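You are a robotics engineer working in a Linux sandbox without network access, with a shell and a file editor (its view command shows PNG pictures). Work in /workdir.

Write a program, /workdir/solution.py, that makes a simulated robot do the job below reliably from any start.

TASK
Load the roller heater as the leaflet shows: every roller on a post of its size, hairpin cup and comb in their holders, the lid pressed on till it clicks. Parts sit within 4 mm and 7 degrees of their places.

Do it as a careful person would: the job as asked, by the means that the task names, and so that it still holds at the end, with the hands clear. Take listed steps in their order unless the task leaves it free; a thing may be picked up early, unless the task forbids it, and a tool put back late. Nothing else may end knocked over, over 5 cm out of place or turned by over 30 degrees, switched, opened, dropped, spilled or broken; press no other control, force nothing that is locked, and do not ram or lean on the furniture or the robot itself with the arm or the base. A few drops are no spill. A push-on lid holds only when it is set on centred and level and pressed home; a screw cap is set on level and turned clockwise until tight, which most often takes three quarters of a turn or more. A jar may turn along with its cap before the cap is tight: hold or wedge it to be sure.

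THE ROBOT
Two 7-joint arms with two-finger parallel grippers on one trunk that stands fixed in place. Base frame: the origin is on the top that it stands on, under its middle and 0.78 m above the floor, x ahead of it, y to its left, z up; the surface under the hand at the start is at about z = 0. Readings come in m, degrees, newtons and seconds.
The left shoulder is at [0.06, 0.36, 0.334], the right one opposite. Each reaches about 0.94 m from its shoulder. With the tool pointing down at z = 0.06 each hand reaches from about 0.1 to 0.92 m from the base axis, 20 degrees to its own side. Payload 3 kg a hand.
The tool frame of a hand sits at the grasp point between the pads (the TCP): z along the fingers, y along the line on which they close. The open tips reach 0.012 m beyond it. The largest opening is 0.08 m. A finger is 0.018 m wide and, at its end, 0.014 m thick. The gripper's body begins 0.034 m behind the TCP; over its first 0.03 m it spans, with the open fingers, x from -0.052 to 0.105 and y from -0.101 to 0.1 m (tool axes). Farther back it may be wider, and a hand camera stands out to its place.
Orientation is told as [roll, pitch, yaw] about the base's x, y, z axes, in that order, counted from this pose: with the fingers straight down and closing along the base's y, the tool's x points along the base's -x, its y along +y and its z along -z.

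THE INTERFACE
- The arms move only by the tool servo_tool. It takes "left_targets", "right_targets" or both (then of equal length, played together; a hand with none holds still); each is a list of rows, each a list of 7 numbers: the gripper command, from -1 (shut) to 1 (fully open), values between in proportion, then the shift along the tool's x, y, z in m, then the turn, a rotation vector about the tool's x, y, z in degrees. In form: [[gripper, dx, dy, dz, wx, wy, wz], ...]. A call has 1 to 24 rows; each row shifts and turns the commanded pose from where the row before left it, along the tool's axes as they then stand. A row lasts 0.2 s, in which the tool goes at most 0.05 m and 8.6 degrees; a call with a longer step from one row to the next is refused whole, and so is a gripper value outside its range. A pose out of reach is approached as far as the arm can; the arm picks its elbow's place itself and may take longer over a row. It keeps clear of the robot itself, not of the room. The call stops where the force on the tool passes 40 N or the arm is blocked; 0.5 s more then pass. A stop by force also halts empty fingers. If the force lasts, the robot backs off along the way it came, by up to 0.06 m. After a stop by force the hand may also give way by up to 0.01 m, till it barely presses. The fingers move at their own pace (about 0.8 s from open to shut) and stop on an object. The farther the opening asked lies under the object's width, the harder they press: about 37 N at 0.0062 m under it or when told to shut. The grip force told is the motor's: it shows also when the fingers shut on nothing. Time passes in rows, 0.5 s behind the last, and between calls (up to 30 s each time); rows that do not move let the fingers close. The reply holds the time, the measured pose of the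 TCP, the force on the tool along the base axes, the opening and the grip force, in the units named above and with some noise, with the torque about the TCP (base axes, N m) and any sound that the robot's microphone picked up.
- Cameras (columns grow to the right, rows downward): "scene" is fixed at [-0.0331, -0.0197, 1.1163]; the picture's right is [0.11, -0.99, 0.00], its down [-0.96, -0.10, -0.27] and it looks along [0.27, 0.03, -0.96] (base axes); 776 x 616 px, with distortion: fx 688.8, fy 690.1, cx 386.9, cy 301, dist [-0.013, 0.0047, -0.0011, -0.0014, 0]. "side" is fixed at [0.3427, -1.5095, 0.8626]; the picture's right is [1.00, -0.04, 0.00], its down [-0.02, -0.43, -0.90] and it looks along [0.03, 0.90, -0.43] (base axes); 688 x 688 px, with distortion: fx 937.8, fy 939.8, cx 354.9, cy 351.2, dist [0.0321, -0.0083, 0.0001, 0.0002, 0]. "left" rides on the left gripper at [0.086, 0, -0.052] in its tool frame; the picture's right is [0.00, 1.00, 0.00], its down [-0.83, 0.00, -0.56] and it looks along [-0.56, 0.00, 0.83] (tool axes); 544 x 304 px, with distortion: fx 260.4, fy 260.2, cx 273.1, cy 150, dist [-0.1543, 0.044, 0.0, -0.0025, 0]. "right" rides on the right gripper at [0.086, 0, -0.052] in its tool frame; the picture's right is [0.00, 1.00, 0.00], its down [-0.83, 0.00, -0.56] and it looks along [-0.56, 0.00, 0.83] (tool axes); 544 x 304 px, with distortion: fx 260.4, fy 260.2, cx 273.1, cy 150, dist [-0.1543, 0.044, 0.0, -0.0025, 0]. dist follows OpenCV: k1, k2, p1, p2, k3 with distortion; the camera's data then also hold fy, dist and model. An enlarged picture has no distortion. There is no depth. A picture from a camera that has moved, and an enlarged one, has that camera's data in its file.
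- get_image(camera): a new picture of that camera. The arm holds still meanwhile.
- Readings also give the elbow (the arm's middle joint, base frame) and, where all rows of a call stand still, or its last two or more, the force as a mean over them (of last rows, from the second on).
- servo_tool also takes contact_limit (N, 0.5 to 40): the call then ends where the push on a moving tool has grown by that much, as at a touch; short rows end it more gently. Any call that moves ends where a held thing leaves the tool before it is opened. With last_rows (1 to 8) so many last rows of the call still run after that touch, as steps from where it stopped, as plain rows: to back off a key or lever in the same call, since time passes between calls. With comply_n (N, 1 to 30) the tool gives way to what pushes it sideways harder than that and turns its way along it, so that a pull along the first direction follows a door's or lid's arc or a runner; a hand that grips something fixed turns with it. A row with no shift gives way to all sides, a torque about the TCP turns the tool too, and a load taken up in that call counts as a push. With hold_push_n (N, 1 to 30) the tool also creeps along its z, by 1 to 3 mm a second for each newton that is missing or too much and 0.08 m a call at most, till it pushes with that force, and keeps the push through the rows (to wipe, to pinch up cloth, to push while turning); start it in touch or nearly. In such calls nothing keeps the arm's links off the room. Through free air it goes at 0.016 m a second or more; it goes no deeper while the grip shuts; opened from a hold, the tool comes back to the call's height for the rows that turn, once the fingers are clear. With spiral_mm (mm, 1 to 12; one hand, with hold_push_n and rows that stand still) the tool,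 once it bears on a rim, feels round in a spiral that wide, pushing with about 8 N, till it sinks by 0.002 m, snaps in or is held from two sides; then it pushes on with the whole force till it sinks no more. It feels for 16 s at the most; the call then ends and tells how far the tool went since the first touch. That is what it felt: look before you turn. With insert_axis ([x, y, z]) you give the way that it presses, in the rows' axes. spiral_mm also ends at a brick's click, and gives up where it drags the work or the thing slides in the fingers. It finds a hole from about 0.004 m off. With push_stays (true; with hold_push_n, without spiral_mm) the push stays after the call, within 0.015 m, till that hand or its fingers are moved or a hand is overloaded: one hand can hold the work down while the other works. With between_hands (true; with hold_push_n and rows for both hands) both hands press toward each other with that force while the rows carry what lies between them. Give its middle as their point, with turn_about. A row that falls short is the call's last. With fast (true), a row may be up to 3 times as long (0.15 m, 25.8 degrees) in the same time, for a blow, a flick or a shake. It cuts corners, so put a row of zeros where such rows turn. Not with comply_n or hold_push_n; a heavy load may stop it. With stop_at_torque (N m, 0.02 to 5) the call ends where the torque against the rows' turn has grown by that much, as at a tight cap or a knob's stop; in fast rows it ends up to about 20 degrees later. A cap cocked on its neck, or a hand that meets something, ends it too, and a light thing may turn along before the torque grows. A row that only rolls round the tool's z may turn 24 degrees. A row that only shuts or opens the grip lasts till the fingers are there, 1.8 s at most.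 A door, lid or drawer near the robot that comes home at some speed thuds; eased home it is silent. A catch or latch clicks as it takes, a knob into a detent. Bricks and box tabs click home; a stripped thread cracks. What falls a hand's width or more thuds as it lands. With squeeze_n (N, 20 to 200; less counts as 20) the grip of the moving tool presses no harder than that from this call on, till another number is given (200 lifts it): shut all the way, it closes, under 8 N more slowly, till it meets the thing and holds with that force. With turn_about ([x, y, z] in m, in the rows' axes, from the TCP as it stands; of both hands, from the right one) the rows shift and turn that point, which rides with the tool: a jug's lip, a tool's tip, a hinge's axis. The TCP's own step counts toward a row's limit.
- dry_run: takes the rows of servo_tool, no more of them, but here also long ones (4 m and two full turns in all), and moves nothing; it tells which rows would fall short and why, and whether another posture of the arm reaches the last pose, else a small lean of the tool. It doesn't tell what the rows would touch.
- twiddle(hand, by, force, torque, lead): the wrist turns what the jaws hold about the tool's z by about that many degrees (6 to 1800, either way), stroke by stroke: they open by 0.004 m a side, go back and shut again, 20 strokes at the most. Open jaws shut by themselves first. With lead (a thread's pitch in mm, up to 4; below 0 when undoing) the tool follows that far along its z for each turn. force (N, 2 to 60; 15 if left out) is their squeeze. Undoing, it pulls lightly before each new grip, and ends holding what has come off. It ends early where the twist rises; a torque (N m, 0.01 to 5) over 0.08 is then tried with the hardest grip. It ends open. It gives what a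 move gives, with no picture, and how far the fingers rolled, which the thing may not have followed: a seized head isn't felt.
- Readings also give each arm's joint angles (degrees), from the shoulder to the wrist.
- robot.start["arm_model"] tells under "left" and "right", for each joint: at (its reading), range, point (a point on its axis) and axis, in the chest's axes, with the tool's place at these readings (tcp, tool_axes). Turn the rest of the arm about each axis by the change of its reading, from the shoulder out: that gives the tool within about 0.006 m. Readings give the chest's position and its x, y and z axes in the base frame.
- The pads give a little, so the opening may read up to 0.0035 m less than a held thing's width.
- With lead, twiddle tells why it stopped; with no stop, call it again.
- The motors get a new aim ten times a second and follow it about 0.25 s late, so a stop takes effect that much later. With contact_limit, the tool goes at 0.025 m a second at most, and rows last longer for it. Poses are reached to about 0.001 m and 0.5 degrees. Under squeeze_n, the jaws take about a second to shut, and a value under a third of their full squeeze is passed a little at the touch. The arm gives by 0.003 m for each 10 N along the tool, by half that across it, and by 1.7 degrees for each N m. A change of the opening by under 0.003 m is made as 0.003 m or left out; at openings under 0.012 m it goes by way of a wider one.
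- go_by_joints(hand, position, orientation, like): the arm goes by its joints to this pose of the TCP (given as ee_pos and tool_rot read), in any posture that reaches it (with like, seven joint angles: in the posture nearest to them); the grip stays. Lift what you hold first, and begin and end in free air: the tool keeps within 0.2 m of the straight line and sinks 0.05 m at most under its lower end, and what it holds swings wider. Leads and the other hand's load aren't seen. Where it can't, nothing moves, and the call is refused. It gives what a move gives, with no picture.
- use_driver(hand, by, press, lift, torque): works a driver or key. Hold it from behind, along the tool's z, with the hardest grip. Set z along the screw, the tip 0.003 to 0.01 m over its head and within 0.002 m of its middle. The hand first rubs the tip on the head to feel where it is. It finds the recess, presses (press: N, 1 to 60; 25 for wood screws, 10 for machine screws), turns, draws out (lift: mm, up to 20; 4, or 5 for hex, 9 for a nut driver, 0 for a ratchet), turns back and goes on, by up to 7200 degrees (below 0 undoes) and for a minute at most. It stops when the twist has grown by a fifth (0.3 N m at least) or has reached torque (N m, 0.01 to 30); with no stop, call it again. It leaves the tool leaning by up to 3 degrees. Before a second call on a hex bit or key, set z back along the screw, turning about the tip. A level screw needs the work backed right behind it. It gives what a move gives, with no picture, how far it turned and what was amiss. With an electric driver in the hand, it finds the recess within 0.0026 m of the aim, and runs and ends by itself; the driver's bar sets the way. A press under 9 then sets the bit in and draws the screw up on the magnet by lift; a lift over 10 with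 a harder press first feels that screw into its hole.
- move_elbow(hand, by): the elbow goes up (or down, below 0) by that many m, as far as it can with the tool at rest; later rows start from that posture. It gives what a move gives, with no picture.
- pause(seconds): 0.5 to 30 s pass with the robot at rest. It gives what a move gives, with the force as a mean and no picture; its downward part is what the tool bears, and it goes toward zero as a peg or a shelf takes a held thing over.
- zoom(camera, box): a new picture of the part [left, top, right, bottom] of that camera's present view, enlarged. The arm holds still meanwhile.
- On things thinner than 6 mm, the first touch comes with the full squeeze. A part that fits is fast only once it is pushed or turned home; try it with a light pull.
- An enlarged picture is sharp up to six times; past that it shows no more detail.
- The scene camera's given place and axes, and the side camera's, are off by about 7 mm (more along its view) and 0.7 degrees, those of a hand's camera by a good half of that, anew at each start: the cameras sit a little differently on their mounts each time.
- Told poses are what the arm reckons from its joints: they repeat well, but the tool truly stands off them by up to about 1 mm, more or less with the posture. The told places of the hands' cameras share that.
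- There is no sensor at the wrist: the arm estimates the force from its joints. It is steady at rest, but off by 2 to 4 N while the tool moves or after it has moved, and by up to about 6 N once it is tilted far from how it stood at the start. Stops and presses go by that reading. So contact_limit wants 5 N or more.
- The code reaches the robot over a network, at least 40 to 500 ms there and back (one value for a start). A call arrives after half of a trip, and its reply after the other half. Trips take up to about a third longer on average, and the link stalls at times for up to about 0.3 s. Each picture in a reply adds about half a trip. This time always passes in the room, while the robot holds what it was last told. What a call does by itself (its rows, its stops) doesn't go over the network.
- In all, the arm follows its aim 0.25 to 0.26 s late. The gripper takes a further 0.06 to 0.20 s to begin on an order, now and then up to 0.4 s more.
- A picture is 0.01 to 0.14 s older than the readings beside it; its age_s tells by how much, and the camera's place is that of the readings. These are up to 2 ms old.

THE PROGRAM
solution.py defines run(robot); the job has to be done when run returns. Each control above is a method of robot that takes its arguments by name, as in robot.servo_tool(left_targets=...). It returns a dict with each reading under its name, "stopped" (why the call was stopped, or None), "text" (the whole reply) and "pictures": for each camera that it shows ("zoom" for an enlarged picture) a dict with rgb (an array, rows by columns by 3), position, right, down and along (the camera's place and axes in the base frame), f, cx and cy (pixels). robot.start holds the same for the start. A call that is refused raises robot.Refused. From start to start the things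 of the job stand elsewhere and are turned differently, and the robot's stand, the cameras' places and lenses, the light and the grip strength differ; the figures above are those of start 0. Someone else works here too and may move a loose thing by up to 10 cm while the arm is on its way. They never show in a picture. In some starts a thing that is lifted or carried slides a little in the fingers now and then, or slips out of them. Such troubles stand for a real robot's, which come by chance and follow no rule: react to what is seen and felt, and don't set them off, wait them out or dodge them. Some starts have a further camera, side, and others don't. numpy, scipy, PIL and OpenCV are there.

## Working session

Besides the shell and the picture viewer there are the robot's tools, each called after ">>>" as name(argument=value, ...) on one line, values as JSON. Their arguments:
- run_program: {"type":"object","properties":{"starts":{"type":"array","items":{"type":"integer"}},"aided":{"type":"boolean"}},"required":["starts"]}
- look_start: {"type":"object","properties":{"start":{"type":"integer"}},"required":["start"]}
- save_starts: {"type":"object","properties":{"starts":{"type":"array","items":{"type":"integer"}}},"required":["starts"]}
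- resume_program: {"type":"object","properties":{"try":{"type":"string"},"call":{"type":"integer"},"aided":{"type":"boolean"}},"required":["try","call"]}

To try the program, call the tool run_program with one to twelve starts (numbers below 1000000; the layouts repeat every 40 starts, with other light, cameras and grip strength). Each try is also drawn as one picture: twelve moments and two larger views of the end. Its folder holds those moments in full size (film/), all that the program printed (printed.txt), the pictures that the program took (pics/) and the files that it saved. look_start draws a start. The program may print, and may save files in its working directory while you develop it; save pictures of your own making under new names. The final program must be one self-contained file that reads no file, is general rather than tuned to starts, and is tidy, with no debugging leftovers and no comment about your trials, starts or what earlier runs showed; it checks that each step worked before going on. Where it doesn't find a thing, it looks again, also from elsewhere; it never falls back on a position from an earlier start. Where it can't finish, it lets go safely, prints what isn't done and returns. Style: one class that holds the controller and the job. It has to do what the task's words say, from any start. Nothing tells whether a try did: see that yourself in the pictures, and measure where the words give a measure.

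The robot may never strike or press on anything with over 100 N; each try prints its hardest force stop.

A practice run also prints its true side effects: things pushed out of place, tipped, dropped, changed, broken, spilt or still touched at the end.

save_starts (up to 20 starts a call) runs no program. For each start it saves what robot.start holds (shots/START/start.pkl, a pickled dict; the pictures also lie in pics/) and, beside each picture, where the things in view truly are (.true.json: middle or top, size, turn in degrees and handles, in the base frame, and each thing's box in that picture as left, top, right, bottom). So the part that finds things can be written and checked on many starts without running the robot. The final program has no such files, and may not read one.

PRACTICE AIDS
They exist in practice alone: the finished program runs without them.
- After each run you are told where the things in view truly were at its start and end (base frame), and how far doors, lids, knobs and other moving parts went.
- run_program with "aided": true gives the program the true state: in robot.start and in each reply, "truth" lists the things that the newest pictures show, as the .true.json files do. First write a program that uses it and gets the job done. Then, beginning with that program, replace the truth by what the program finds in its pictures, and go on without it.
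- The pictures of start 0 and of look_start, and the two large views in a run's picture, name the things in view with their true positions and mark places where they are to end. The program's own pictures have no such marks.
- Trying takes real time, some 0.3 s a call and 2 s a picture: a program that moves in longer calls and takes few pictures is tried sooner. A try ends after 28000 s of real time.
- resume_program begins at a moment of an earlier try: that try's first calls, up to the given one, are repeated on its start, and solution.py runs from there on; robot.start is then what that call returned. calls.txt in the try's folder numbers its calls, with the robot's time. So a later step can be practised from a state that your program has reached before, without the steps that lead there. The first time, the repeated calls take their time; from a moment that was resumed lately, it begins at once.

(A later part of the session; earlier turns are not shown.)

```bash
cd /workdir && cat src/f_job.py
```

```text
    # ------------------------------------------------------------ handling

    def close_on(self, hand, thing, grasp, opening):
        """Shuts the fingers and checks that they hold the thing."""
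        self.grip(hand, 0, squeeze_n=SQUEEZE.get(thing.kind, 40))
        short = span(thing.kind, grasp) - self.width(hand)
        # In a lengthwise grasp a pad may enter the roller's open end.
        if not -0.0025 < short < (0.013 if abs(grasp[2, 1]) > 0.7 else 0.0035):
            self.grip(hand, opening)
            raise Setback(f"the {hand} hand did not get hold of the {thing.kind} part")
        self.load[hand] = SimpleNamespace(thing=thing, grip=settled(thing.kind, inv(self.tool(hand)) @ thing.frame),
                                          width=self.width(hand), breadth=self.width(hand) + 2 * max(short, 0),
                                          clear_of=None, passed=False)

    def release(self, hand, room):
        """Opens the fingers by that much and goes up."""
        load, self.load[hand] = self.load[hand], None
        load.thing.frame = self.tool(hand) @ load.grip
        self.grip(hand, min(0.08, load.breadth + room))
        self.servo(hand, moved(self.tool(hand), 0.05 * Z))

    def take(self, plan):
        """Looks at the thing from close by, grips it and lifts it."""
        hand, thing = plan.hand, plan.thing
        self.clicked = False
        self.grip(hand, plan.opening)
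        self.begin(plan)
        views = [self.look(hand)]
        self.sight(thing, views, required=False)
        if not self.reachable(hand, thing.frame @ plan.grasp):
            raise Setback(f"the {hand} hand does not reach the {thing.kind} part")
        self.move(hand, moved(thing.frame @ plan.grasp, 0.04 * Z))
        self.sight(thing, views + [self.look(hand)])
        goal = thing.frame @ plan.grasp
        if self.hand_gap(goal, plan.opening, self.solids([thing])) < 0:
            raise Setback(f"no room for the fingers at the {thing.kind} part")
        self.move(hand, moved(goal, 0.025 * Z))
        if self.servo(hand, goal, step=0.009, contact_limit=10):
            if apart(self.tool(hand), goal)[0] > 0.004:
                raise Setback(f"the {hand} hand met something on its way to the {thing.kind} part")
            self.move(hand, moved(self.tool(hand), 0.001 * Z))
        self.close_on(hand, thing, plan.grasp, plan.opening)
        self.load[hand].clear_of = plan.clear_of
        height = 0.03 if thing.kind == "lid" and plan.clear_of else plan.above[2, 3] - plan.goal[2, 3]
        self.move(hand, moved(goal, height * Z))

    def hand_over(self, meeting):
        """Passes the load to the other hand, which takes it by its top."""
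        giver, taker = meeting.offer.hand, meeting.take.hand
        load = self.load[giver]
        opening = span(load.thing.kind, meeting.top) + 0.016
        self.arrange(giver, meeting.offer.low, PARK)
        self.grip(taker, opening)
        self.travel(taker, meeting.take.q)
        try:
            self.sight_load(giver, [self.look(taker), self.look(giver)])
            load.thing.frame = self.tool(giver) @ load.grip
            goal = load.thing.frame @ meeting.top
            self.move(taker, goal @ pose(-0.03 * Z))
            self.check_load(giver)
            self.move(taker, goal, contact_limit=10)
            self.close_on(taker, load.thing, meeting.top, opening)
        except Setback:
            self.servo(taker, meeting.take.above)
            raise
        self.load[giver], self.load[taker].passed = None, True
        self.grip(giver, load.breadth + 0.016)
        self.move(giver, meeting.offer.above)
        self.servo(taker, goal @ pose(-0.03 * Z))
        self.travel(giver, PARK)

    def set_down(self, hand):
        kind, slant = self.load[hand].thing.kind, self.load[hand].grip[2, 2]
        plan = slant < -0.45 and self.resting(hand, lying=False)
        plan = plan or kind in ROLLERS and abs(slant) < 0.85 and self.resting(hand, lying=True)
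        if not plan:
            raise Setback(f"no free place for the {kind} part")
        self.begin(plan)
        self.move(hand, moved(plan.goal, 0.015 * Z))
        self.servo(hand, moved(plan.goal, -0.004 * Z), step=0.005, contact_limit=6)
        self.release(hand, 0.012)

    def lower(self, hand, goal, lift):
        """Lowers the load to that lift over the goal and tells whether it got there; if it caught, it is raised again."""
        over = ENTRY.get(self.load[hand].thing.kind, 0.044) + 0.008
        self.servo(hand, moved(goal, over * Z), contact_limit=7)
        self.clicked = False
        self.servo(hand, moved(goal, (lift or -0.004) * Z), step=0.005, contact_limit=7)
        height = self.tool(hand)[2, 3] - goal[2, 3]
        if height < max(0.006, lift + 0.002):
            return True
        self.servo(hand, moved(self.tool(hand), max(over - height, 0.004) * Z))
        return False

    def seat(self, plan):
        """Brings the load into its seat and lets it go."""
        hand, load = plan.hand, self.load[plan.hand]
        kind = load.thing.kind
        self.begin(plan)
        view = self.look(hand)
        self.sight_heater([view])
        self.sight_load(hand, [view])
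        goal = self.seat_frame(kind, plan.seat) @ spun(plan.spin) @ inv(load.grip)
        self.move(hand, moved(goal, (self.tool(hand)[2, 3] - goal[2, 3]) * Z))
        aims = [moved(goal, shift) for shift in PLAY.get(kind, 0.003) * FEELING @ self.heater[:3, :2].T]
        if not any(self.lower(hand, aim, plan.lift) for aim in aims):
            raise Setback(f"the {kind} part does not go into its seat")
        if kind == "lid":
            self.press_home(hand)
        load.thing.seat = plan.seat
        self.release(hand, 0.006)
        load.thing.frame = self.seat_frame(kind, plan.seat)
        if kind == "comb":
            self.check_comb(load.thing)

    def press_home(self, hand):
        """Presses the lid down, harder and harder, until it clicks."""
        for force in (12, 18, 24, 30, 30):
            if not self.clicked:
                self.call("servo_tool", **{hand + "_targets": self.rows(hand, self.aim[hand], 1) * 7}, hold_push_n=force)
                self.aim[hand] = self.tool(hand)
        if not self.clicked:
            self.servo(hand, moved(self.tool(hand), -0.014 * Z), step=0.001)
        if not self.clicked:
            raise Setback("the lid did not click")

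    def deliver(self, hand):
        """Takes the next step with what the hand holds."""
        load = self.load[hand]
        plan = not load.clear_of and self.seating(hand)
        easy = plan and plan.cost < EASY
        meeting = not (easy or load.clear_of or load.passed) and self.meeting(hand)
        if meeting:
            self.hand_over(meeting)
        elif plan and (plan.cost < EASY + DETOUR_COST or load.thing.kind in FLAT):
            self.seat(plan)
        else:
            self.set_down(hand)

    def recover(self, setback):
        """Notes what has failed and lifts a hand that is down among the things."""
        print(f"Setback: {setback}")
        self.setbacks += 1
        self.failures += [self.attempt] if self.attempt else []
        for hand in HANDS:
            tool, load = self.tool(hand), self.load[hand]
            lowest = (tool @ load.grip)[2, 3] - HALF[load.thing.kind][2] if load else tool[2, 3] - 0.02
            if lowest < CARRY_HEIGHT - 0.005:
                with suppress(Setback):
                    self.servo(hand, moved(tool, (CARRY_HEIGHT - lowest) * Z))

    def park(self, posture=PARK):
        for hand in sorted(HANDS, key=lambda hand: self.tool(hand)[2, 3]):
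            self.travel(hand, posture)

    # ------------------------------------------------------------ the job

    def step(self):
        """Does the next step of the job; tells whether there was one."""
        self.attempt = None
        if not self.prepared:
            self.prepare()
        for hand in HANDS:
            if self.load[hand]:
                self.deliver(hand)
                return True
        self.park()
        self.survey()
        kind = next((thing.kind for kind in SEATS for thing in self.things if thing.kind == kind and thing.seat is None), None)
        if kind is None or not self.free_seats("lid"):
            return False
        loose = [thing for thing in self.things if thing.kind == kind and thing.seat is None]
        standing = [thing for thing in loose if thing.frame[2, 2] > 0.7]
        if not standing:
            loose = [loose[self.setbacks % len(loose)]]
            self.inspect(loose[0])
        self.take(self.choose(standing or loose))
        return True

    def let_go(self):
        """Sets down whatever a hand still holds and takes both hands away."""
        for hand in HANDS:
            try:
                if self.load[hand]:
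                    self.set_down(hand)
                self.travel(hand, PARK)
            except Setback as setback:
                print(f"Setback: {setback}")

    def run(self):
        for hand in HANDS:
            self.servo(hand, moved(self.tool(hand), [-0.08, 0, 0.1]), 0.045)
        seated = 0
        while self.setbacks < 8 and self.state["time_s"] < TIME_LIMIT:
            try:
                if not self.step():
                    break
            except Setback as setback:
                self.recover(setback)
            if sum(thing.seat is not None for thing in self.things) > seated:
                seated, self.setbacks, self.failures = seated + 1, 0, []
        self.let_go()
        undone = [f"{kind} ({len(self.free_seats(kind))})" for kind in SEATS if self.free_seats(kind)]
        print("Not loaded: " + ", ".join(undone) if undone else "The heater is loaded and its lid has clicked.")


def run(robot):
    RollerLoader(robot).run()
```

```bash
cd /workdir && cat src/e_sight.py
```

```text
    # ------------------------------------------------------------ pictures and fitting

    def as_view(self, camera, picture):
        balls = [np.column_stack(self.body(hand, self.joints(hand), self.width(hand))[:2]) for hand in HANDS]
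        told = pose(picture["position"], Rotation.from_matrix(
            np.column_stack([picture[axis] for axis in ("right", "down", "along")])).as_matrix())
        return SimpleNamespace(camera=camera, told=told, frame=told @ self.mounts[camera], white=self.whites[camera],
                               rgb=cv2.GaussianBlur(np.asarray(picture["rgb"], np.float32), (0, 0), 0.7),
                               focus=np.array([picture["f"], picture.get("fy", picture["f"])]),
                               centre=np.array([picture["cx"], picture["cy"]]), dist=picture.get("dist", np.zeros(5)),
                               robot=np.vstack(balls))

    def look(self, camera):
        return self.as_view(camera, self.call("get_image", camera=camera)["pictures"][camera])

    def tiles(self):
        """Enlarged pictures from the scene camera that cover the mat and its surroundings."""
        whole, views = self.as_view("scene", self.robot.start["pictures"]["scene"]), []
        for spot in place_points(self.mat, [(-0.04, y, 0.03) for y in (0.39, 0.13, -0.13, -0.39)]):
            middle, half = pixels(whole, spot), 0.25 * whole.focus[0] / norm(spot - whole.frame[:3, 3])
            middle = np.clip(middle, half, np.array(whole.rgb.shape[1::-1]) - half)
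            box = np.r_[middle - half, middle + half].astype(int).tolist()
            views.append(self.as_view("scene", self.call("zoom", camera="scene", box=box)["pictures"]["zoom"]))
        return views

    def peek(self, hands, targets, spins, leans, distance):
        """Takes a hand to where its camera looks at one of the targets; gives that view, or None."""
        choices = list(product(targets, spins, leans))
        tools = [viewpoint(target, distance, spin, lean) for target, spin, lean in choices]
        costs = np.array([abs(lean - leans[0]) / 15 for _, _, lean in choices])
        plan = self.best_way(hands, tools, costs, 0.08, self.solids(), (0,), 0.02)
        if not plan:
            return None
        self.begin(plan)
        return self.look(plan.hand)

    def holder(self, thing):
        return next((hand for hand in HANDS if self.load[hand] and self.load[hand].thing is thing), None)

    def screens(self, view, thing):
        """Spheres over all that may hide the thing in a view."""
        balls = [view.robot]
        for other in self.things:
            hand = self.holder(other)
            if other is not thing:
                balls.append(placed_spheres(other.kind, self.tool(hand) @ self.load[hand].grip if hand else other.frame))
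        return np.vstack(balls)

    def judge(self, thing, frame, views):
        """How well the views bear out the thing at this frame, and how much of it the best of them shows."""
        marks, seen, tinted = [], 0, thing is HEATER
        share = 0.5 if any(thing is known for known in self.things) else 1.0
        for view in views:
            edge = edge_marks(view, thing.kind, frame, 0.0014)
            used = edge.shown & edge.inside & ~hidden(view.frame[:3, 3], edge.points, self.screens(view, thing))
            marks.extend(edge.marks[used])
            seen = max(seen, used.sum() / max(edge.shown.sum(), 1))
            for index, piece in enumerate(LOOKS[thing.kind]):
                coloured = has_colour(edge.inner[used & (edge.pieces == index)], piece.colour, share)
                tinted |= coloured.sum() > max(3, 0.35 * len(coloured))
        return np.mean(marks or 0) * (1 if tinted else 0.3), seen

    def fit(self, thing, frame, views, spread, reach, axes=np.eye(3), cameras=()):
        """Moves the frame until the thing's contour lies on the edges in the views.

        The spread tells how far it may shift along and turn about the axes. The mounts of the given cameras are fitted too."""
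        spread = np.concatenate([spread, *(MOUNT_SPREAD[int(camera == "scene")] for camera in cameras)])
        mounts = [np.r_[self.mounts[camera][:3, 3], rotvec(self.mounts[camera][:3, :3])] for camera in cameras]
        total, screens = np.concatenate([np.zeros(6), *mounts]) / spread, [self.screens(view, thing) for view in views]
        for width in np.geomspace(reach, 0.0015, 5):
            rows, misses, noises = [], [], []
            for view, balls in zip(views, screens):
                view.frame = view.told @ self.mounts[view.camera]
                points, normals, _ = edge_matches(view, thing.kind, frame, width, balls)
                rays, rot = points - view.frame[:3, 3], view.frame[:3, :3]
                blocks = [normals @ axes, np.cross(points - frame[:3, 3], normals) @ axes]
                for camera in cameras:
                    blocks += [-part @ rot * (camera == view.camera) for part in (normals, np.cross(rays, normals))]
                rows.append(np.hstack(blocks) * spread)
                misses.append(dot(normals, rays))
                noises.append(0.0005 + norm(rays, axis=1) / view.focus[0])
            rows, misses, noises = (np.concatenate(part) for part in (rows, misses, noises))
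            change = np.zeros(len(spread))
            for scale in np.geomspace(width, width / 4, 6):
                weights = 1 / (1 + ((misses + rows @ change) / scale) ** 2) ** 2 / noises ** 2
                change = -np.linalg.solve(rows.T * weights @ rows + np.eye(len(spread)), rows.T * weights @ misses + total)
            total += change
            change *= spread
            around = pose(frame[:3, 3], axes)
            frame = around @ nudge(change[:6]) @ inv(around) @ frame
            for i, camera in enumerate(cameras, 1):
                self.mounts[camera] = self.mounts[camera] @ nudge(change[6 * i:6 * i + 6])
            for view in views:
                view.frame = view.told @ self.mounts[view.camera]
        return frame

    def closed_end(self, thing, frame, view):
        """1 where the view shows that a roller's closed end is its frame's top, -1 where its foot, else 0."""
        eye = view.frame[:3, 3]
        side = np.sign((eye - frame[:3, 3]) @ frame[:3, 2])
        face = place_points(frame, [(x, y, side * HALF[thing.kind][2]) for x, y in product((-0.003, 0, 0.003), repeat=2)])
        rgb, inside = colours_at(view, face[None])
        facing = side * unit(eye - face[4]) @ frame[:3, 2]
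        if facing < 0.3 or not inside.all() or hidden(eye, face, self.screens(view, thing)).any():
            return 0
        return side * np.sign(np.median(tint(rgb, LOOKS[thing.kind][0].colour)) - 0.18)

    def place(self, thing, frame, views, reach):
        """Fits a thing that rests near this frame: its new frame, score, how much of it shows, whether its ends are told."""
        views = [view for view in views if edge_marks(view, thing.kind, frame, 0).inside.any()]
        if not views:
            return SimpleNamespace(frame=frame, score=0, seen=0, told=False)
        leaning = thing.kind in ROLLERS and 0.2 < abs(frame[2, 2]) < 0.97
        spread = LEANING if leaning else ROLLED if thing.kind in ROLLERS else ON_GROUND
        frame, told = self.fit(thing, frame, views, spread, reach), 0
        if abs(frame[2, 2]) < 0.09:
            sink = self.height_at(frame[:3, 3]) + HALF[thing.kind][0] - frame[2, 3]
            if abs(sink) < 0.006:
                frame = self.fit(thing, moved(frame, sink * Z), views, LEVEL, 0.003)
        if leaning or abs(frame[2, 2]) < 0.7:
            told = sum(self.closed_end(thing, frame, view) for view in views)
            frame = frame @ spun(180 * (told < 0), X)
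        elif thing.kind in ROLLERS and frame[2, 2] > np.cos(np.radians(5)):
            frame = pose(frame[:3, 3])
        score, seen = self.judge(thing, frame, views)
        return SimpleNamespace(frame=frame, score=score, seen=seen, told=told != 0)

    # ------------------------------------------------------------ finding things

    def ground(self, kind):
        """A grid of spots on whatever a thing of this kind may rest on."""
        spots = np.stack([*np.mgrid[-0.05:0.65:0.003, -0.75:0.75:0.003], np.zeros((234, 500))], -1)
        spots[..., 2] = MAT_TOP if kind == "heater" else self.height_at(spots)
        return spots

    def missing(self, kind):
        return len(SEATS[kind]) - sum(thing.kind == kind for thing in self.things)

    def find_heater(self, views):
        ground = self.ground("heater")
        fits = [self.place(HEATER, frame, views, 0.006) for view in views for frame in likely_frames(view, "heater", ground, 3)]
        best = max((fit for fit in fits if fit.seen > SEEN), key=lambda fit: fit.score, default=None)
        return best.frame if best and best.score > 0.5 else None

    def search(self, views, leaning=False):
        """Looks in the views for the things that are not known, and takes the best matches that do not overlap."""
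        found = []
        for kind in filter(self.missing, ROLLERS if leaning else SEATS):
            ground, count = self.ground(kind), self.missing(kind) + 3
            frames = [frame for view in views for frame in likely_frames(view, kind, ground, count, leaning)]
            frames += [self.seat_frame(kind, seat) for seat in self.free_seats(kind)]
            for frame in frames:
                thing = SimpleNamespace(kind=kind, frame=frame, seat=None, told=False)
                if not self.overlaps(thing):
                    fit = self.place(thing, frame, views, 0.004)
                    thing.frame, thing.told = fit.frame, fit.told
                    found += [thing] if fit.score > FOUND / 2 else []
        while found:
            ratings = np.array([self.judge(thing, thing.frame, views) for thing in found])
            best = (ratings[:, 0] * (ratings[:, 1] > SEEN) * (3 + ratings[:, 1])).argmax()
            if ratings[best, 0] < FOUND or ratings[best, 1] <= SEEN:
                break
            self.settle(found[best], found[best].frame)
            self.things.append(found[best])
            found = [thing for thing in found if self.missing(thing.kind) and not self.overlaps(thing)]

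    def overlaps(self, thing):
        balls = placed_spheres(thing.kind, thing.frame)
        others = [other for other in self.things if not self.holder(other) and (thing.kind == "lid") == (other.kind == "lid")]
        solids = [thing_solids(other.kind, other.frame)[0] for other in others]
        return gap(balls[:, :3], balls[:, 3], solids) < -0.005 or gap(thing.frame[None, :3, 3], 0, self.surroundings()) < 0

    def settle(self, thing, frame):
        """Notes where a thing is and whether that is one of its seats."""
        thing.frame, thing.seat = frame, None
        for index in range(len(SEATS[thing.kind])):
            seat = self.seat_frame(thing.kind, index)
            near = norm(frame[:3, 3] - seat[:3, 3]) < (0.004 if thing.kind == "comb" else 0.006)
            square = thing.kind not in FLAT or abs(frame[:3, 1] @ seat[:3, 1]) > np.cos(np.radians(4))
            if near and square and frame[2, 2] > 0.98 and (thing.kind != "lid" or self.clicked):
                thing.frame, thing.seat = seat, index

    def recheck(self, things, views):
        """Fits known things anew, and forgets and returns those that the views show to be gone."""
        gone = []
        for thing in things:
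            if thing.seat is not None and self.judge(thing, thing.frame, views)[0] > STILL_SEATED.get(thing.kind, 0.2):
                continue
            fit = self.place(thing, thing.frame, views, 0.005)
            if fit.seen > SEEN and fit.score > FOUND - 0.1:
                self.settle(thing, fit.frame)
                thing.told |= fit.told
            elif fit.seen > SEEN + 0.2:
                gone.append(thing)
        self.things = [thing for thing in self.things if not any(thing is other for other in gone)]
        return gone

    def move_heater(self, frame):
        self.heater = frame
        for thing in self.things:
            if thing.seat is not None:
                thing.frame = self.seat_frame(thing.kind, thing.seat)

    def sight_heater(self, views):
        """Follows the heater if it has been moved."""
        fit = self.place(HEATER, self.heater, views, 0.006)
        if fit.seen > SEEN / 2 and fit.score < 0.4:
            frame = self.find_heater(self.tiles())
            if frame is not None and apart(frame, self.heater)[0] > 0.003:
                self.move_heater(frame)
                raise Setback("the heater has been moved")
        elif fit.score > self.judge(HEATER, self.heater, views)[0] + 0.05:
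            self.move_heater(fit.frame)

    def balance(self, views):
        """Sets each camera's white by the bare front of the heater."""
        plain = place_points(self.heater, [[(x, y, BASE[2]) for x in (-0.103, -0.068) for y in np.linspace(-0.12, 0.12, 9)]])
        for camera in self.whites:
            samples = (colours_at(view, plain) for view in views if view.camera == camera)
            white = np.median(np.vstack([np.ones((1, 3)), *(rgb[inside & (rgb.max(-1) < 245)] for rgb, inside in samples)]), 0)
            self.whites[camera] *= (white + 6) / (white + 6).mean()

    def prepare(self):
        """Finds the heater and the mat, and looks at the heater from several sides."""
        self.heater, self.things = None, []
        self.park(PARKS[self.setbacks % 3])
        view = self.look("scene")
        rough = self.find_heater([view])
        if rough is None:
            raise Setback("the heater is not to be seen")
        self.heater = self.fit(HEATER, rough, [view], LEVEL, 0.008, cameras=["scene"])
        self.mat = self.fit(PAD, self.heater @ pose(0.028 * X), [view], LEVEL, 0.03)
        tiles = self.tiles()
        self.balance(tiles)
        self.search(tiles)
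        views = [self.peek([hand], [self.heater[:3, 3] + 0.04 * Z], range(spin - 30, spin + 31, 20), [lean], distance)
                 for hand, (distance, spin, lean) in product(HANDS, SIDES)]
        self.calibrate(tiles, [view for view in views if view])

    def calibrate(self, tiles, views):
        """Fits the heater's place and the mounts of all cameras to the views of it."""
        found = (self.find_heater([view]) for view in views)
        heater = next((frame for frame in found if frame is not None), None)
        if heater is None:
            raise Setback("the hands' cameras do not find the heater")
        shift = heater @ inv(self.heater)
        self.heater, self.mat, self.things = moved(heater, (MAT_TOP - heater[2, 3]) * Z), shift @ self.mat, []
        self.mounts["scene"] = inv(tiles[0].told) @ shift @ tiles[0].frame
        self.balance(views)
        for reach in (0.014, 0.004):
            self.heater = self.fit(HEATER, self.heater, views + tiles, LEVEL, reach, cameras=list(self.mounts))
        self.mat = self.fit(PAD, moved(self.mat, (MAT_TOP - self.mat[2, 3]) * Z), tiles, LEVEL, 0.012)
        if min(self.judge(HEATER, self.heater, [view for view in views if view.camera == hand])[0] for hand in HANDS) < FOUND:
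            raise Setback("the cameras do not agree on the heater")
        self.prepared = True

    def survey(self):
        """Checks on everything from the scene camera; what that does not show, the hands look for."""
        views = self.tiles()
        self.sight_heater(views)
        cover = [thing for thing in self.things if thing.kind == "lid" and apart(thing.frame, self.heater)[0] < 0.12]
        self.recheck(cover or self.things, views)
        if not self.free_seats("lid"):
            return
        self.search(views)
        self.search(views, leaning=True)
        if all(thing.seat is not None or thing.kind == "lid" for thing in self.things):
            self.written_off = 0
        spots = place_points(self.mat, list(product((-0.2, -0.03, 0.14), (-0.48, -0.3, -0.1, 0.1, 0.3, 0.48), [0.03])))
        around = np.array(list(product((-0.06, 0, 0.06), (-0.06, 0, 0.06), [0])))
        shade = [hidden(views[0].frame[:3, 3], spot + around, views[0].robot).sum() for spot in spots]
        for spot in spots[np.argsort(np.negative(shade), kind="stable")]:
            if sum(map(self.missing, SEATS)) <= self.written_off:
                break
            view = self.peek(HANDS, [spot], range(0, 360, 30), (15, 0, 30, -15), 0.27)
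            known = len(self.things)
            self.search([view] if view else [])
            self.recheck(self.things[known:], views)
        self.written_off = sum(map(self.missing, SEATS))

    def inspect(self, thing):
        """Looks at the ends of a lying roller until it is plain which is the closed one."""
        heading = np.degrees(np.arctan2(thing.frame[1, 2], thing.frame[0, 2]))
        for spins, distance in product([(0, 180, 25, -25, 155, 205), (0, 35, -35), (180, 145, 215)], (0.22, 0.3)):
            if thing.told:
                return
            view = self.peek(HANDS, [thing.frame[:3, 3]], heading + np.array(spins), (-12, 0, -24), distance)
            if view and self.recheck([thing], [view]):
                raise Setback(f"the {thing.kind} part is not where it was")
        if not thing.told:
            raise Setback(f"the ends of a {thing.kind} roller are not to be seen")

    def check_comb(self, comb):
        """Looks at the comb in its holder from the side, as one of its ends may have stayed up on the rim."""
        heading = np.degrees(np.arctan2(comb.frame[1, 0], comb.frame[0, 0]))
        view = self.peek(HANDS, [comb.frame[:3, 3]], heading + np.array([0, 180, 25, -25, 155, 205]), (-12, 0), 0.22)
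        if not view:
            return
        guesses = [comb.frame @ pose([0, 0.002 * end, 0.007 * abs(end)]) @ spun(6.7 * end, X) for end in (0, 1, -1)]
        frames = [self.fit(comb, frame, [view], IN_SLOT, 0.005, comb.frame[:3, :3]) for frame in guesses]
        scores = [self.judge(comb, frame, [view])[0] for frame in frames]
        if max(scores) > max(FOUND, scores[0] + 0.1):
            comb.frame, comb.seat = frames[np.argmax(scores)], None
            raise Setback("one end of the comb has stayed up")

    def sight(self, thing, views, required=True):
        """Fits the thing that is to be taken, and its neighbours, to the views from close by."""
        before = thing.frame
        fit = self.place(thing, thing.frame, views, 0.007)
        score, seen = self.judge(thing, fit.frame, views[-1:])
        if score < FOUND - 0.1 and (required or seen > SEEN) or fit.frame[:3, 2] @ before[:3, 2] < 0:
            thing.frame = fit.frame if score > FOUND else before
            raise Setback(f"the {thing.kind} part is not as it was")
        if seen > SEEN / 2:
            thing.frame = fit.frame
        near = [other for other in self.things if other is not thing and other.seat is None
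                and apart(other.frame, before)[0] < 0.1]
        if not self.setbacks and self.recheck(near, views[-1:]):
            raise Setback(f"something near the {thing.kind} part has been moved")

    def sight_load(self, hand, views):
        """Follows the load if it has slid in the fingers."""
        load, tool = self.load[hand], self.tool(hand)
        before = tool @ load.grip
        frame = self.fit(load.thing, before, views, IN_FINGERS, 0.008, tool[:3, :3])
        if self.judge(load.thing, frame, views)[0] > max(FOUND - 0.1, self.judge(load.thing, before, views)[0] + 0.05):
            load.grip = settled(load.thing.kind, inv(tool) @ frame)
```

```bash
cd /workdir && cat src/b_vision.py
```

```text
# ---------------------------------------------------------------- what things look like

# Each colour has a mix of red, green and blue in which it stands out, a range of hues and a least saturation.
COLOURS = {
    "pink": ((0.5, -1, 0.5), (25, 50), 0.33),
    "purple": ((0.3, -1, 0.7), (54, 92), 0.33),
    "teal": ((-1, 0.6, 0.4), (160, 192), 0.45),
    "rose": ((0.75, -1, 0.25), (0, 36), 0.2),
    "trim": ((0.5, -0.9, 0.15), (0, 36), 0.2),
    "red": ((1, -0.7, -0.3), (-25, 25), 0.3),
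    "brown": ((2, -2.35, 0.25), (-46, -5), 0.22),
    "green": ((-1, 0.6, 0.4), (130, 230), 0.05),
    "white": ((0.15, 0.15, 0.15), (-90, 270), 0.0),
}
MOUNT_SPREAD = np.repeat([[0.004, 0.008], [0.008, 0.013]], 3, axis=1)
# How far a thing may differ from where it is expected, along and about the three axes (m and radians).
LEVEL = np.array([0.02, 0.02, 1e-4, 1e-4, 1e-4, 0.1])
ON_GROUND = np.array([0.01, 0.01, 0.001, 1e-4, 1e-4, 0.1])
ROLLED = np.array([0.01, 0.01, 0.003, 0.05, 0.05, 0.2])
LEANING = np.array([0.01, 0.01, 0.005, 0.15, 0.15, 0.2])
IN_SLOT = np.array([3e-4, 0.005, 3e-4, 0.003, 1e-4, 0.003])
IN_FINGERS = np.array([0.004, 5e-4, 0.004, 0.005, 0.1, 0.005])
FOUND, SEEN = 0.6, 0.4
STILL_SEATED = {"cup": 0.36, "comb": 0.36}
HEATER, PAD = SimpleNamespace(kind="heater"), SimpleNamespace(kind="mat")
# Distance, spin and lean of the views of the heater that fit a hand camera's mount.
SIDES = ((0.32, 0, 0), (0.24, 70, -15), (0.3, 180, 15), (0.22, -70, 15), (0.26, 180, -20))
SOLID, BAND, FACE = (0, 0, 0), (0.35, 2, 2), (2, 2, 0.25)


def prism(colour, at, half, corner, low, high, limits=SOLID, hole=False, footless=False):
    """An upright piece with rounded corners.

    Its side, bottom and top show the colour when they face the eye by more than their limits."""
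    half = np.broadcast_to(half, 2)
    count = 4 * int(np.clip(corner / 0.002, 1, 6))
    angles = (np.arange(count) + 0.5) * 2 * np.pi / count
    normals = np.column_stack([np.cos(angles), np.sin(angles)])
    rim = np.sign(normals) * (half - corner) + corner * normals
    for normal in np.array([[1, 0], [0, 1], [-1, 0], [0, -1]]):
        length = np.abs(normal[::-1]) @ half - corner
        steps = np.linspace(-length, length, int(np.ceil(np.sqrt(length / 0.0005))) + 2)[1:-1]
        rim = np.vstack([rim, normal * half + steps[:, None] * normal[::-1]])
        normals = np.vstack([normals, np.tile(normal, (len(steps), 1))])
    rim, normals = (np.pad(flat, ((0, 0), (0, 1))) for flat in (rim + at[:2], -normals if hole else normals))
    return SimpleNamespace(colour=colour, middle=np.array([*at[:2], high]), rim=rim, normals=normals, low=low, high=high,
                           limits=limits, footless=footless, tall=high - low > 0.03)


def roller_look(colour, disc, barrel):
    return [prism(colour, (0, 0), disc, disc, 0.0313, 0.0313, FACE),
            prism(colour, (0, 0), barrel, barrel, -0.025, 0.0255, BAND)]


LOOKS = {
    "large": roller_look("pink", 0.0137, 0.0188),
    "medium": roller_look("purple", 0.0109, 0.0148),
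    "small": roller_look("teal", 0.0083, 0.0112),
    "cup": [prism("rose", (0, 0), 0.0224, 0.0224, -0.021, 0.0228)],
    "comb": [prism("brown", (0, 0), (0.0023, 0.0597), 0.001, -0.005, 0.019, (0.1, 0, 0), footless=True)],
    "lid": [prism("rose", (0, 0), (0.007, 0.0305), 0.005, 0.038, 0.057),
            prism("rose", (0, 0), (0.0825, 0.131), 0.008, -0.0415, 0.0355)],
    "heater": [prism("red", (-0.086, -0.107), 0.0059, 0.0059, 0.0344, 0.0344, FACE),
               prism("white", (0, 0), BASE[:2], 0.015, 0.008, 0.0315),
               prism("trim", SEATS["comb"][0], (0.0063, 0.064), 0.001, 0.0345, SLOT_TOP),
               prism("trim", SEATS["cup"][0], 0.0273, 0.0273, 0.0415, RING_TOP),
               prism("trim", SEATS["cup"][0], 0.0242, 0.0242, 0.0415, 0.0517, hole=True)],
    "mat": [prism("green", (0, 0), MAT - 0.004, 0.001, 0, 0, FACE)],
}


def contour(kind, frames, eye):
    """Where the colours of a thing end as seen from the eye: points, outward directions, which of them show, pieces."""
    eye = apply(back(frames[..., :3, :3]), eye - frames[..., :3, 3])[..., None, :]
    edges = []
    for index, piece in enumerate(LOOKS[kind]):
        for height, cap, limit in ((piece.low, -Z, piece.limits[1]), (piece.high, Z, piece.limits[2]))[piece.footless:]:
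            points = piece.rim + height * Z
            sight = unit(eye - points)
            side = dot(sight, piece.normals) > piece.limits[0]
            edges.append((points, np.cross(Z, piece.normals), np.where(side[..., None], cap, piece.normals),
                          side != (sight @ cap > limit), index))
        if piece.tall:
            ray, inward = (piece.rim - eye) * [1, 1, 0], piece.middle - eye
            bearing = np.cross(inward, ray)[..., 2] / (dot(inward, ray) + 1e-12)
            ends = np.repeat(np.stack([bearing.argmin(-1), bearing.argmax(-1)], -1), 5, -1)
            points = piece.rim[ends] + np.tile(np.linspace(piece.low, piece.high, 7)[1:-1], 2)[:, None] * Z
            beside = (dot(ray, piece.normals) < 0).any(-1, keepdims=True) & (np.abs(unit(eye - points)[..., 2]) < 0.92)
            edges.append((points, Z, piece.rim[ends] - piece.middle * [1, 1, 0], beside, index))
    points, tangents, outward = (np.concatenate([np.broadcast_to(edge[k], edge[3].shape + (3,)) for edge in edges], -2)
                                 for k in range(3))
    across = unit(np.cross(tangents, eye - points))
    across *= np.sign(dot(across, outward))[..., None]
    return (place_points(frames, points), across @ back(frames[..., :3, :3]), np.concatenate([e[3] for e in edges], -1),
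            np.concatenate([np.full(edge[3].shape[-1], edge[4]) for edge in edges]))


def strength(rgb, kind, pieces):
    """How strongly colours show those of a thing's pieces. The comb's is cut off, so that lighter wood drops out."""
    mixed = dot(rgb, np.array([COLOURS[piece.colour][0] for piece in LOOKS[kind]])[pieces])
    return np.maximum(mixed - np.maximum(rgb.mean(-1) - 75, 0) / 2, 0) if kind == "comb" else mixed


def has_colour(rgb, colour, share=1.0):
    _, (first, last), least = COLOURS[colour]
    red, green, blue = np.moveaxis(np.log(rgb + 6), -1, 0)
    hue = np.degrees(np.arctan2(blue - green, red - green))
    return ((hue - first) % 360 <= last - first) & (np.hypot(red - green, blue - green) >= share * least)


def tint(rgb, colour):
    return rgb @ COLOURS[colour][0] / (rgb.mean(-1) + 15)


def pixels(view, points):
    """Where points lie in a picture."""
    local = (points - view.frame[:3, 3]) @ view.frame[:3, :3]
    x, y = (local[..., k] / np.maximum(local[..., 2], 1e-3) for k in (0, 1))
    k1, k2, p1, p2, k3 = view.dist
    r2 = np.minimum(x * x + y * y, 3)
    gain = 1 + r2 * (k1 + r2 * (k2 + r2 * k3))
    x, y = np.clip(x, -3, 3), np.clip(y, -3, 3)
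    bent = [x * gain + 2 * p1 * x * y + p2 * (r2 + 2 * x * x), y * gain + p1 * (r2 + 2 * y * y) + 2 * p2 * x * y]
    return np.stack(bent, -1) * view.focus + view.centre


def colours_at(view, points):
    """The picture's colours at points, and whether these lie inside it."""
    spots = pixels(view, points).astype(np.float32)
    rgb = cv2.remap(view.rgb, spots.reshape(len(spots), -1, 2), None, cv2.INTER_LINEAR, borderMode=cv2.BORDER_REPLICATE)
    inside = ((spots > 1) & (spots < np.array(view.rgb.shape[1::-1]) - 2)).all(-1)
    return rgb.reshape(points.shape) / view.white, inside


def hidden(eye, points, balls):
    """Which points lie behind one of the spheres."""
    rays, centres = points - eye, balls[:, :3] - eye
    depth = unit(rays) @ centres.T
    return ((dot(centres, centres) - depth ** 2 < balls[:, 3] ** 2) & (depth > balls[:, 3] + 0.01)
            & (depth < norm(rays, axis=1)[:, None])).any(1)


def edge_marks(view, kind, frames, offset):
    """For each contour point of a thing at these frames: how well the picture bears it out, and the colour within."""
    points, across, shown, pieces = contour(kind, frames, view.frame[:3, 3])
    offset = np.maximum(offset, 1.2 * norm(points - view.frame[:3, 3], axis=-1, keepdims=True) / view.focus[0])
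    (inner, inside), (outer, _) = (colours_at(view, points + sign * offset * across) for sign in (-1, 1))
    contrast = (strength(inner, kind, pieces) - strength(outer, kind, pieces)) / ((inner + outer).mean(-1) / 2 + 15)
    return SimpleNamespace(points=points, shown=shown, inside=inside, pieces=pieces, inner=inner,
                           marks=np.clip(contrast / 0.08 - 0.5, 0, 1))


def edge_matches(view, kind, frame, reach, balls):
    """Contour points of a thing, each with the plane through the eye in which the picture shows that edge."""
    eye, step = view.frame[:3, 3], 0.00035
    points, across, shown, pieces = contour(kind, frame, eye)
    offsets = step * np.arange(-int(reach / step) - 6, int(reach / step) + 7)
    rgb, inside = colours_at(view, points[:, None] + offsets[:, None] * across[:, None])
    blur = max(2.0, 0.7 * norm(frame[:3, 3] - eye) / view.focus[0] / step)
    drop = -2.5 * blur * gaussian_filter1d(strength(rgb, kind, pieces[:, None]), blur, order=1, mode="nearest")
    contrast = drop / (gaussian_filter1d(rgb.mean(-1), 2 * blur, mode="nearest") + 15)
    peaks = (drop > np.roll(drop, 1, 1)) & (drop >= np.roll(drop, -1, 1)) & (np.abs(offsets) <= reach) & inside
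    merit = peaks * (contrast > 0.06) * np.minimum(contrast, 0.3) * (1 - 0.6 * np.abs(offsets) / reach)
    good = np.flatnonzero(shown & (merit.max(1) > 0) & ~hidden(eye, points, balls))
    k = merit[good].argmax(1)
    before, at, after = (drop[good, k + i] for i in (-1, 0, 1))
    found = offsets[k] + step * (after - before) / (2 * (2 * at - before - after))
    ray = unit(points[good] + found[:, None] * across[good] - eye)
    return points[good], unit(across[good] - ray * dot(ray, across[good])[:, None]), pieces[good]


def rests(kind, leaning):
    """The ways in which a thing may stand, lie or lean: frames over a ground spot, and the height of its colour there."""
    first = LOOKS[kind][0].middle
    if kind == "heater":
        return [([spun(angle) @ pose(first * [-1, -1, 0]) for angle in range(0, 360, 3)], first[2])]
    radius, _, height = HALF[kind]
    if leaning:
        middles = [(tilt, height * np.cos(tilt) + radius * np.sin(tilt)) for tilt in np.radians([25, 45, 65])]
        return [([spun(angle) @ pose(middle * Z, turn(Y, tilt)) for angle in range(0, 360, 15)], middle)
                for tilt, middle in middles]
    ways = [([spun(angle) @ pose(height * Z) for angle in (range(0, 180, 3) if kind in FLAT else [0])], height + first[2])]
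    if kind in ROLLERS:
        ways.append(([spun(angle) @ pose(radius * Z) @ spun(90, Y) for angle in range(0, 180, 10)], 2 * radius))
    return ways


def likely_frames(view, kind, ground, count, leaning=False):
    """The frames over a grid of ground spots at which a picture most likely shows a thing of this kind."""
    piece, found = LOOKS[kind][0], []
    window = int(np.clip(np.ptp(piece.rim[:, 0]) / 0.003, 1, 15)) | 1
    for frames, height in rests(kind, leaning):
        rgb, inside = colours_at(view, ground + height * Z)
        mask = (has_colour(rgb, piece.colour) & inside).astype(float)
        near, far = uniform_filter(mask, window), uniform_filter(mask, 3 * window + 4)
        seeds = ground[near > 0.35][np.argsort((far - near)[near > 0.35])[:min(1500, 24000 // len(frames))]]
        if not len(seeds):
            continue
        scores = []
        for frame in frames:
            placed = np.tile(frame, (len(seeds), 1, 1))
            placed[:, :3, 3] += seeds
            edge = edge_marks(view, kind, placed, 0.005 if kind in ("lid", "heater") else 0.0025)
            scores.append((edge.marks * edge.shown * edge.inside).sum(1) / np.maximum(edge.shown.sum(1), 1))
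        best, turns = np.max(scores, 0), np.argmax(scores, 0)
        for _ in range(count):
            i = best.argmax()
            if best[i] > 0.25:
                found.append(moved(frames[turns[i]], seeds[i]))
                best[norm(seeds - seeds[i], axis=1) < 0.012] = 0
    return found


def nudge(change):
    return pose(change[:3], Rotation.from_rotvec(change[3:]).as_matrix())
```

```bash
cd /workdir && cat tmp/x5.py tmp/m_all.py tmp/m_e2.py tmp/build.sh tmp/p1.py; echo ------; cat tmp/h12.py; echo -----; cat tmp/dev.py; ls runs | tail -30
```

```text
import time, pickle, traceback
np.set_printoptions(precision=4,suppress=True,linewidth=200)
def dl(a,b): return np.round(np.r_[(a[:3,3]-b[:3,3])*1000],1)
class Dev(RollerLoader):
    tag=''; truth=None; refused=0
    def call(self, control, **a):
        if self.state['time_s']>1700 or self.n>1200: raise RuntimeError('watchdog')
        try: r=super().call(control,**a)
        except Setback as e:
            self.n+=0; self.refused+=1; print('  REFUSED',a.get('hand'),a.get('position'),str(e)[:150])
            if self.refused>300: raise RuntimeError('watchdog')
            raise
        h=a.get('hand') or ('left' if 'left_targets' in a else 'right' if 'right_targets' in a else None)
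        o={k:v for k,v in a.items() if 'targets' not in k and k not in('like','position','orientation','hand')}
        self.n+=1
        if control in('zoom','get_image'):
            cam=a['camera']; self.truth=r.get('truth') or self.truth
            self.shots.append(dict(tag=self.tag,cam=cam,pic=r['pictures']['zoom' if control=='zoom' else cam],truth=r.get('truth'),tools={h:self.tool(h) for h in HANDS},q={h:self.joints(h) for h in HANDS},w={h:self.width(h) for h in HANDS},loads={h:(l.thing.kind,l.grip) for h,l in self.load.items() if l},things=[dict(vars(t)) for t in self.things],heater=self.heater,mat=self.mat,mounts=dict(self.mounts),whites={k:v.copy() for k,v in self.whites.items()}))
            if control!='zoom': print('  SNAP',len(self.shots)-1,cam,self.tag)
        elif control=='dry_run': pass
        elif h and (control!='go_by_joints' or r['stopped']): print(f"  #{self.n} {control[:5]} {h[0]} {o} t={r['time_s']} p={r[h+'_ee_pos']} rot={r[h+'_tool_rot']} F={r[h+'_contact_force']} T={r[h+'_wrist_torque']} w={r[h+'_gripper_width']} g={r[h+'_grasp_force']} stop={r['stopped']}",[l for l in r['text'].split('\n') if 'heard' in l.lower()])
        return r
    def err(self,t,f=None):
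        f=t.frame if f is None else f
        if not self.truth: return ''
        c=[x for x in from_truth(self.truth)[1] if x.kind==t.kind]
        return dl(f,min(c,key=lambda x:apart(x.frame,f)[0]).frame) if c else 'unseen'
    def survey(self):
        self.tag='survey'; n=len(self.shots); super().survey()
        print('SURVEY shots',n,len(self.shots)-1,'missing',{k:self.missing(k) for k in SEATS if self.missing(k)},'seated',sum(t.seat is not None for t in self.things))
    def calibrate(self,a,b):
        super().calibrate(a,b); print('CALIB',len(b),self.heater[:3,3],np.degrees(rotvec(self.heater[:3,:3])),'mat',(inv(self.heater)@self.mat)[:3,3],self.whites)
    def move_heater(self,f): print('HEATER MOVES',dl(f,self.heater),apart(f,self.heater)[1]); super().move_heater(f)
    def check_comb(self,t):
        self.tag='combcheck'; self.verbose=True
        try: super().check_comb(t)
        finally: self.verbose=False
    verbose=False
    def judge(self,t,f,v):
        p=super().judge(t,f,v)
        if self.verbose: print('  COMBFIT',np.round(p,2),(inv(self.seat_frame('comb',0))@f)[:3,3]*1000,round(f[2,1],3),self.truth and tru(self,'comb'))
        return p
    def inspect(self,t): self.tag='inspect'; super().inspect(t)
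    def recheck(self,things,views):
        g=super().recheck(things,views)
        for t in g: print('  GONE',t.kind,t.frame[:3,3],t.seat,vars(self.place(t,t.frame,views,.005)).get('score'),'err',self.err(t))
        return g
    def sight(self,t,views,required=True):
        b=t.frame; super().sight(t,views,required); print('  SIGHT',t.kind,'moved',dl(t.frame,b),'err',self.err(t),np.round(self.judge(t,t.frame,views[-1:]),2))
    def sight_load(self,h,views):
        l=self.load[h]; g=l.grip; super().sight_load(h,views); f=self.tool(h)@l.grip
        print('  LOAD',l.thing.kind,'slid',dl(l.grip,g),round(apart(l.grip,g)[1],1),'err',self.err(l.thing,f),np.round(self.judge(l.thing,f,views),2))
    def take(self,p):
        print('TAKE',p.thing.kind,p.thing.frame[:3,3],'lying' if abs(p.thing.frame[2,2])<.7 else '',p.hand,round(p.cost,1),round(p.gap,4),'aside' if p.clear_of else ''); self.tag='take '+p.thing.kind; super().take(p)
    def seat(self,p):
        print('SEAT',p.hand,p.seat,p.lift,round(p.cost,1),round(p.gap,4)); self.tag='seat '+self.load[p.hand].thing.kind; super().seat(p)
    def lower(self,h,g,l):
        r=super().lower(h,g,l)
        if not r: print('  CAUGHT',self.load[h].thing.kind)
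        return r
    def set_down(self,h): print('SETDOWN'); super().set_down(h)
    def hand_over(self,m): print('MEET'); self.tag='meet'; super().hand_over(m)
def run(robot):
    import sys; sys.stdout=open('log.txt','w',buffering=1)
    d=Dev(robot); d.shots=[]; d.n=0
    try: MAIN(d)
    except Exception: traceback.print_exc(file=sys.stdout)
    finally:
        sys.stdout=sys.__stdout__; pickle.dump(d.shots,open('shots.pkl','wb'))
        L=open('log.txt').read().splitlines(); print('\n'.join(l[:160] for l in L if l.startswith(('Setback','Not','The','Trace','  CAUGHT')) or 'Error' in l))
def restore(d,run,i,load=None):
    sh=pickle.load(open(f'/workdir/runs/{run}/shots.pkl','rb'))[i]
    d.mounts,d.whites,d.heater,d.mat,d.things,d.prepared=sh['mounts'],sh['whites'],sh['heater'],sh['mat'],[SimpleNamespace(**t) for t in sh['things']],True
    for h in HANDS: d.opening[h]=d.width(h)
    if load:
        for h,(k,g) in sh['loads'].items():
            t=min((t for t in d.things if t.kind==k and t.seat is None),key=lambda t:apart(t.frame,d.tool(h))[0])
            d.load[h]=SimpleNamespace(thing=t,grip=g,width=d.width(h),breadth=d.width(h)+.001,clear_of=None,passed=False); d.opening[h]=0
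def tru(d,name): return [(t['centre'],t['yaw'],t['tilt']) for t in d.truth if name in t['name']]
def MAIN(d): d.run()
def MAIN(d):
    st0=pickle.load(open('/workdir/shots/0/start.pkl','rb')); d.arms={h:make_arm(st0,h) for h in HANDS}; d.robot.start=dict(d.robot.start,pictures=st0['pictures'])
    restore(d,'019_start40',133)
    comb=[t for t in d.things if t.kind=='comb'][0]
    try: d.check_comb(comb)
    except Setback as e: d.recover(e)
    while d.setbacks<6:
        try:
            if not d.step(): break
        except Setback as e: d.recover(e)
    d.let_go()
cd /workdir; cat src/*.py tmp/dev.py tmp/x5.py tmp/$1.py > solution.py; python -c "import ast;ast.parse(open('solution.py').read())"
import re
def sub(f,a,b,n=1):
    s=open('src/'+f).read(); assert s.count(a)>=1,(f,a); assert n==0 or s.count(a)==n,(f,a,s.count(a)); open('src/'+f,'w').write(s.replace(a,b))
A,B,C,D,E,F='a_head.py b_vision.py c_motion.py d_plan.py e_sight.py f_job.py'.split()
------
__name__='x'; exec(open('tmp/h5.py').read())
R,V=load('022_start207',126,1); comb=[t for t in R.things if t.kind=='comb'][0]
print(comb.frame,[ (t.kind,t.seat) for t in R.things])
p=R.choose([comb]); print(p.hand,p.cost,p.grasp)
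grip=settled('comb',inv(p.grasp)); R.load[p.hand]=SimpleNamespace(thing=comb,grip=grip,width=.0043,breadth=.005,clear_of=None,passed=False)
ch,tools,costs=R.seat_choices('comb',grip); print(ch,costs,R.hand_gap(tools,.011,R.solids()))
print(R.seating(p.hand)); m=R.meeting(p.hand); print(m and m.cost)
-----
KINDS={'large hair roller':'large','medium hair roller':'medium','small hair roller':'small','hairpin cup':'cup','setting comb':'comb','clear heater lid':'lid'}
def from_truth(truth):
    things=[]; heater=None
    for t in truth:
        if t['name']=='roller heater': heater=pose([t['centre'][0],t['centre'][1],MAT_TOP])@spun(t['yaw']+90)
        if t['name'] not in KINDS: continue
        k=KINDS[t['name']]; c=np.array(t['centre'],float)
        if t['tilt']>45:
            a=np.radians(t['yaw']+90); f=along_axis(c,np.array([np.cos(a),np.sin(a),0]))
        elif k=='lid': f=pose(c-0.010*Z)@spun(t['yaw']+90)
        elif k=='comb': f=pose(c)@spun(t['yaw']+90)
        else: f=pose(c)
        things.append(SimpleNamespace(kind=k,frame=f,seat=None))
    return heater,things
016_start44
016_start62
016_start66
017_start102
017_start106
017_start81
017_start84
018_start81
019_start124
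019_start40
019_start43
019_start49
019_start50
019_start51
019_start65
019_start74
020_start40
021_start40
022_start202
022_start205
022_start206
022_start207
022_start208
022_start212
022_start213
022_start214
022_start215
022_start216
022_start217
022_start218
```

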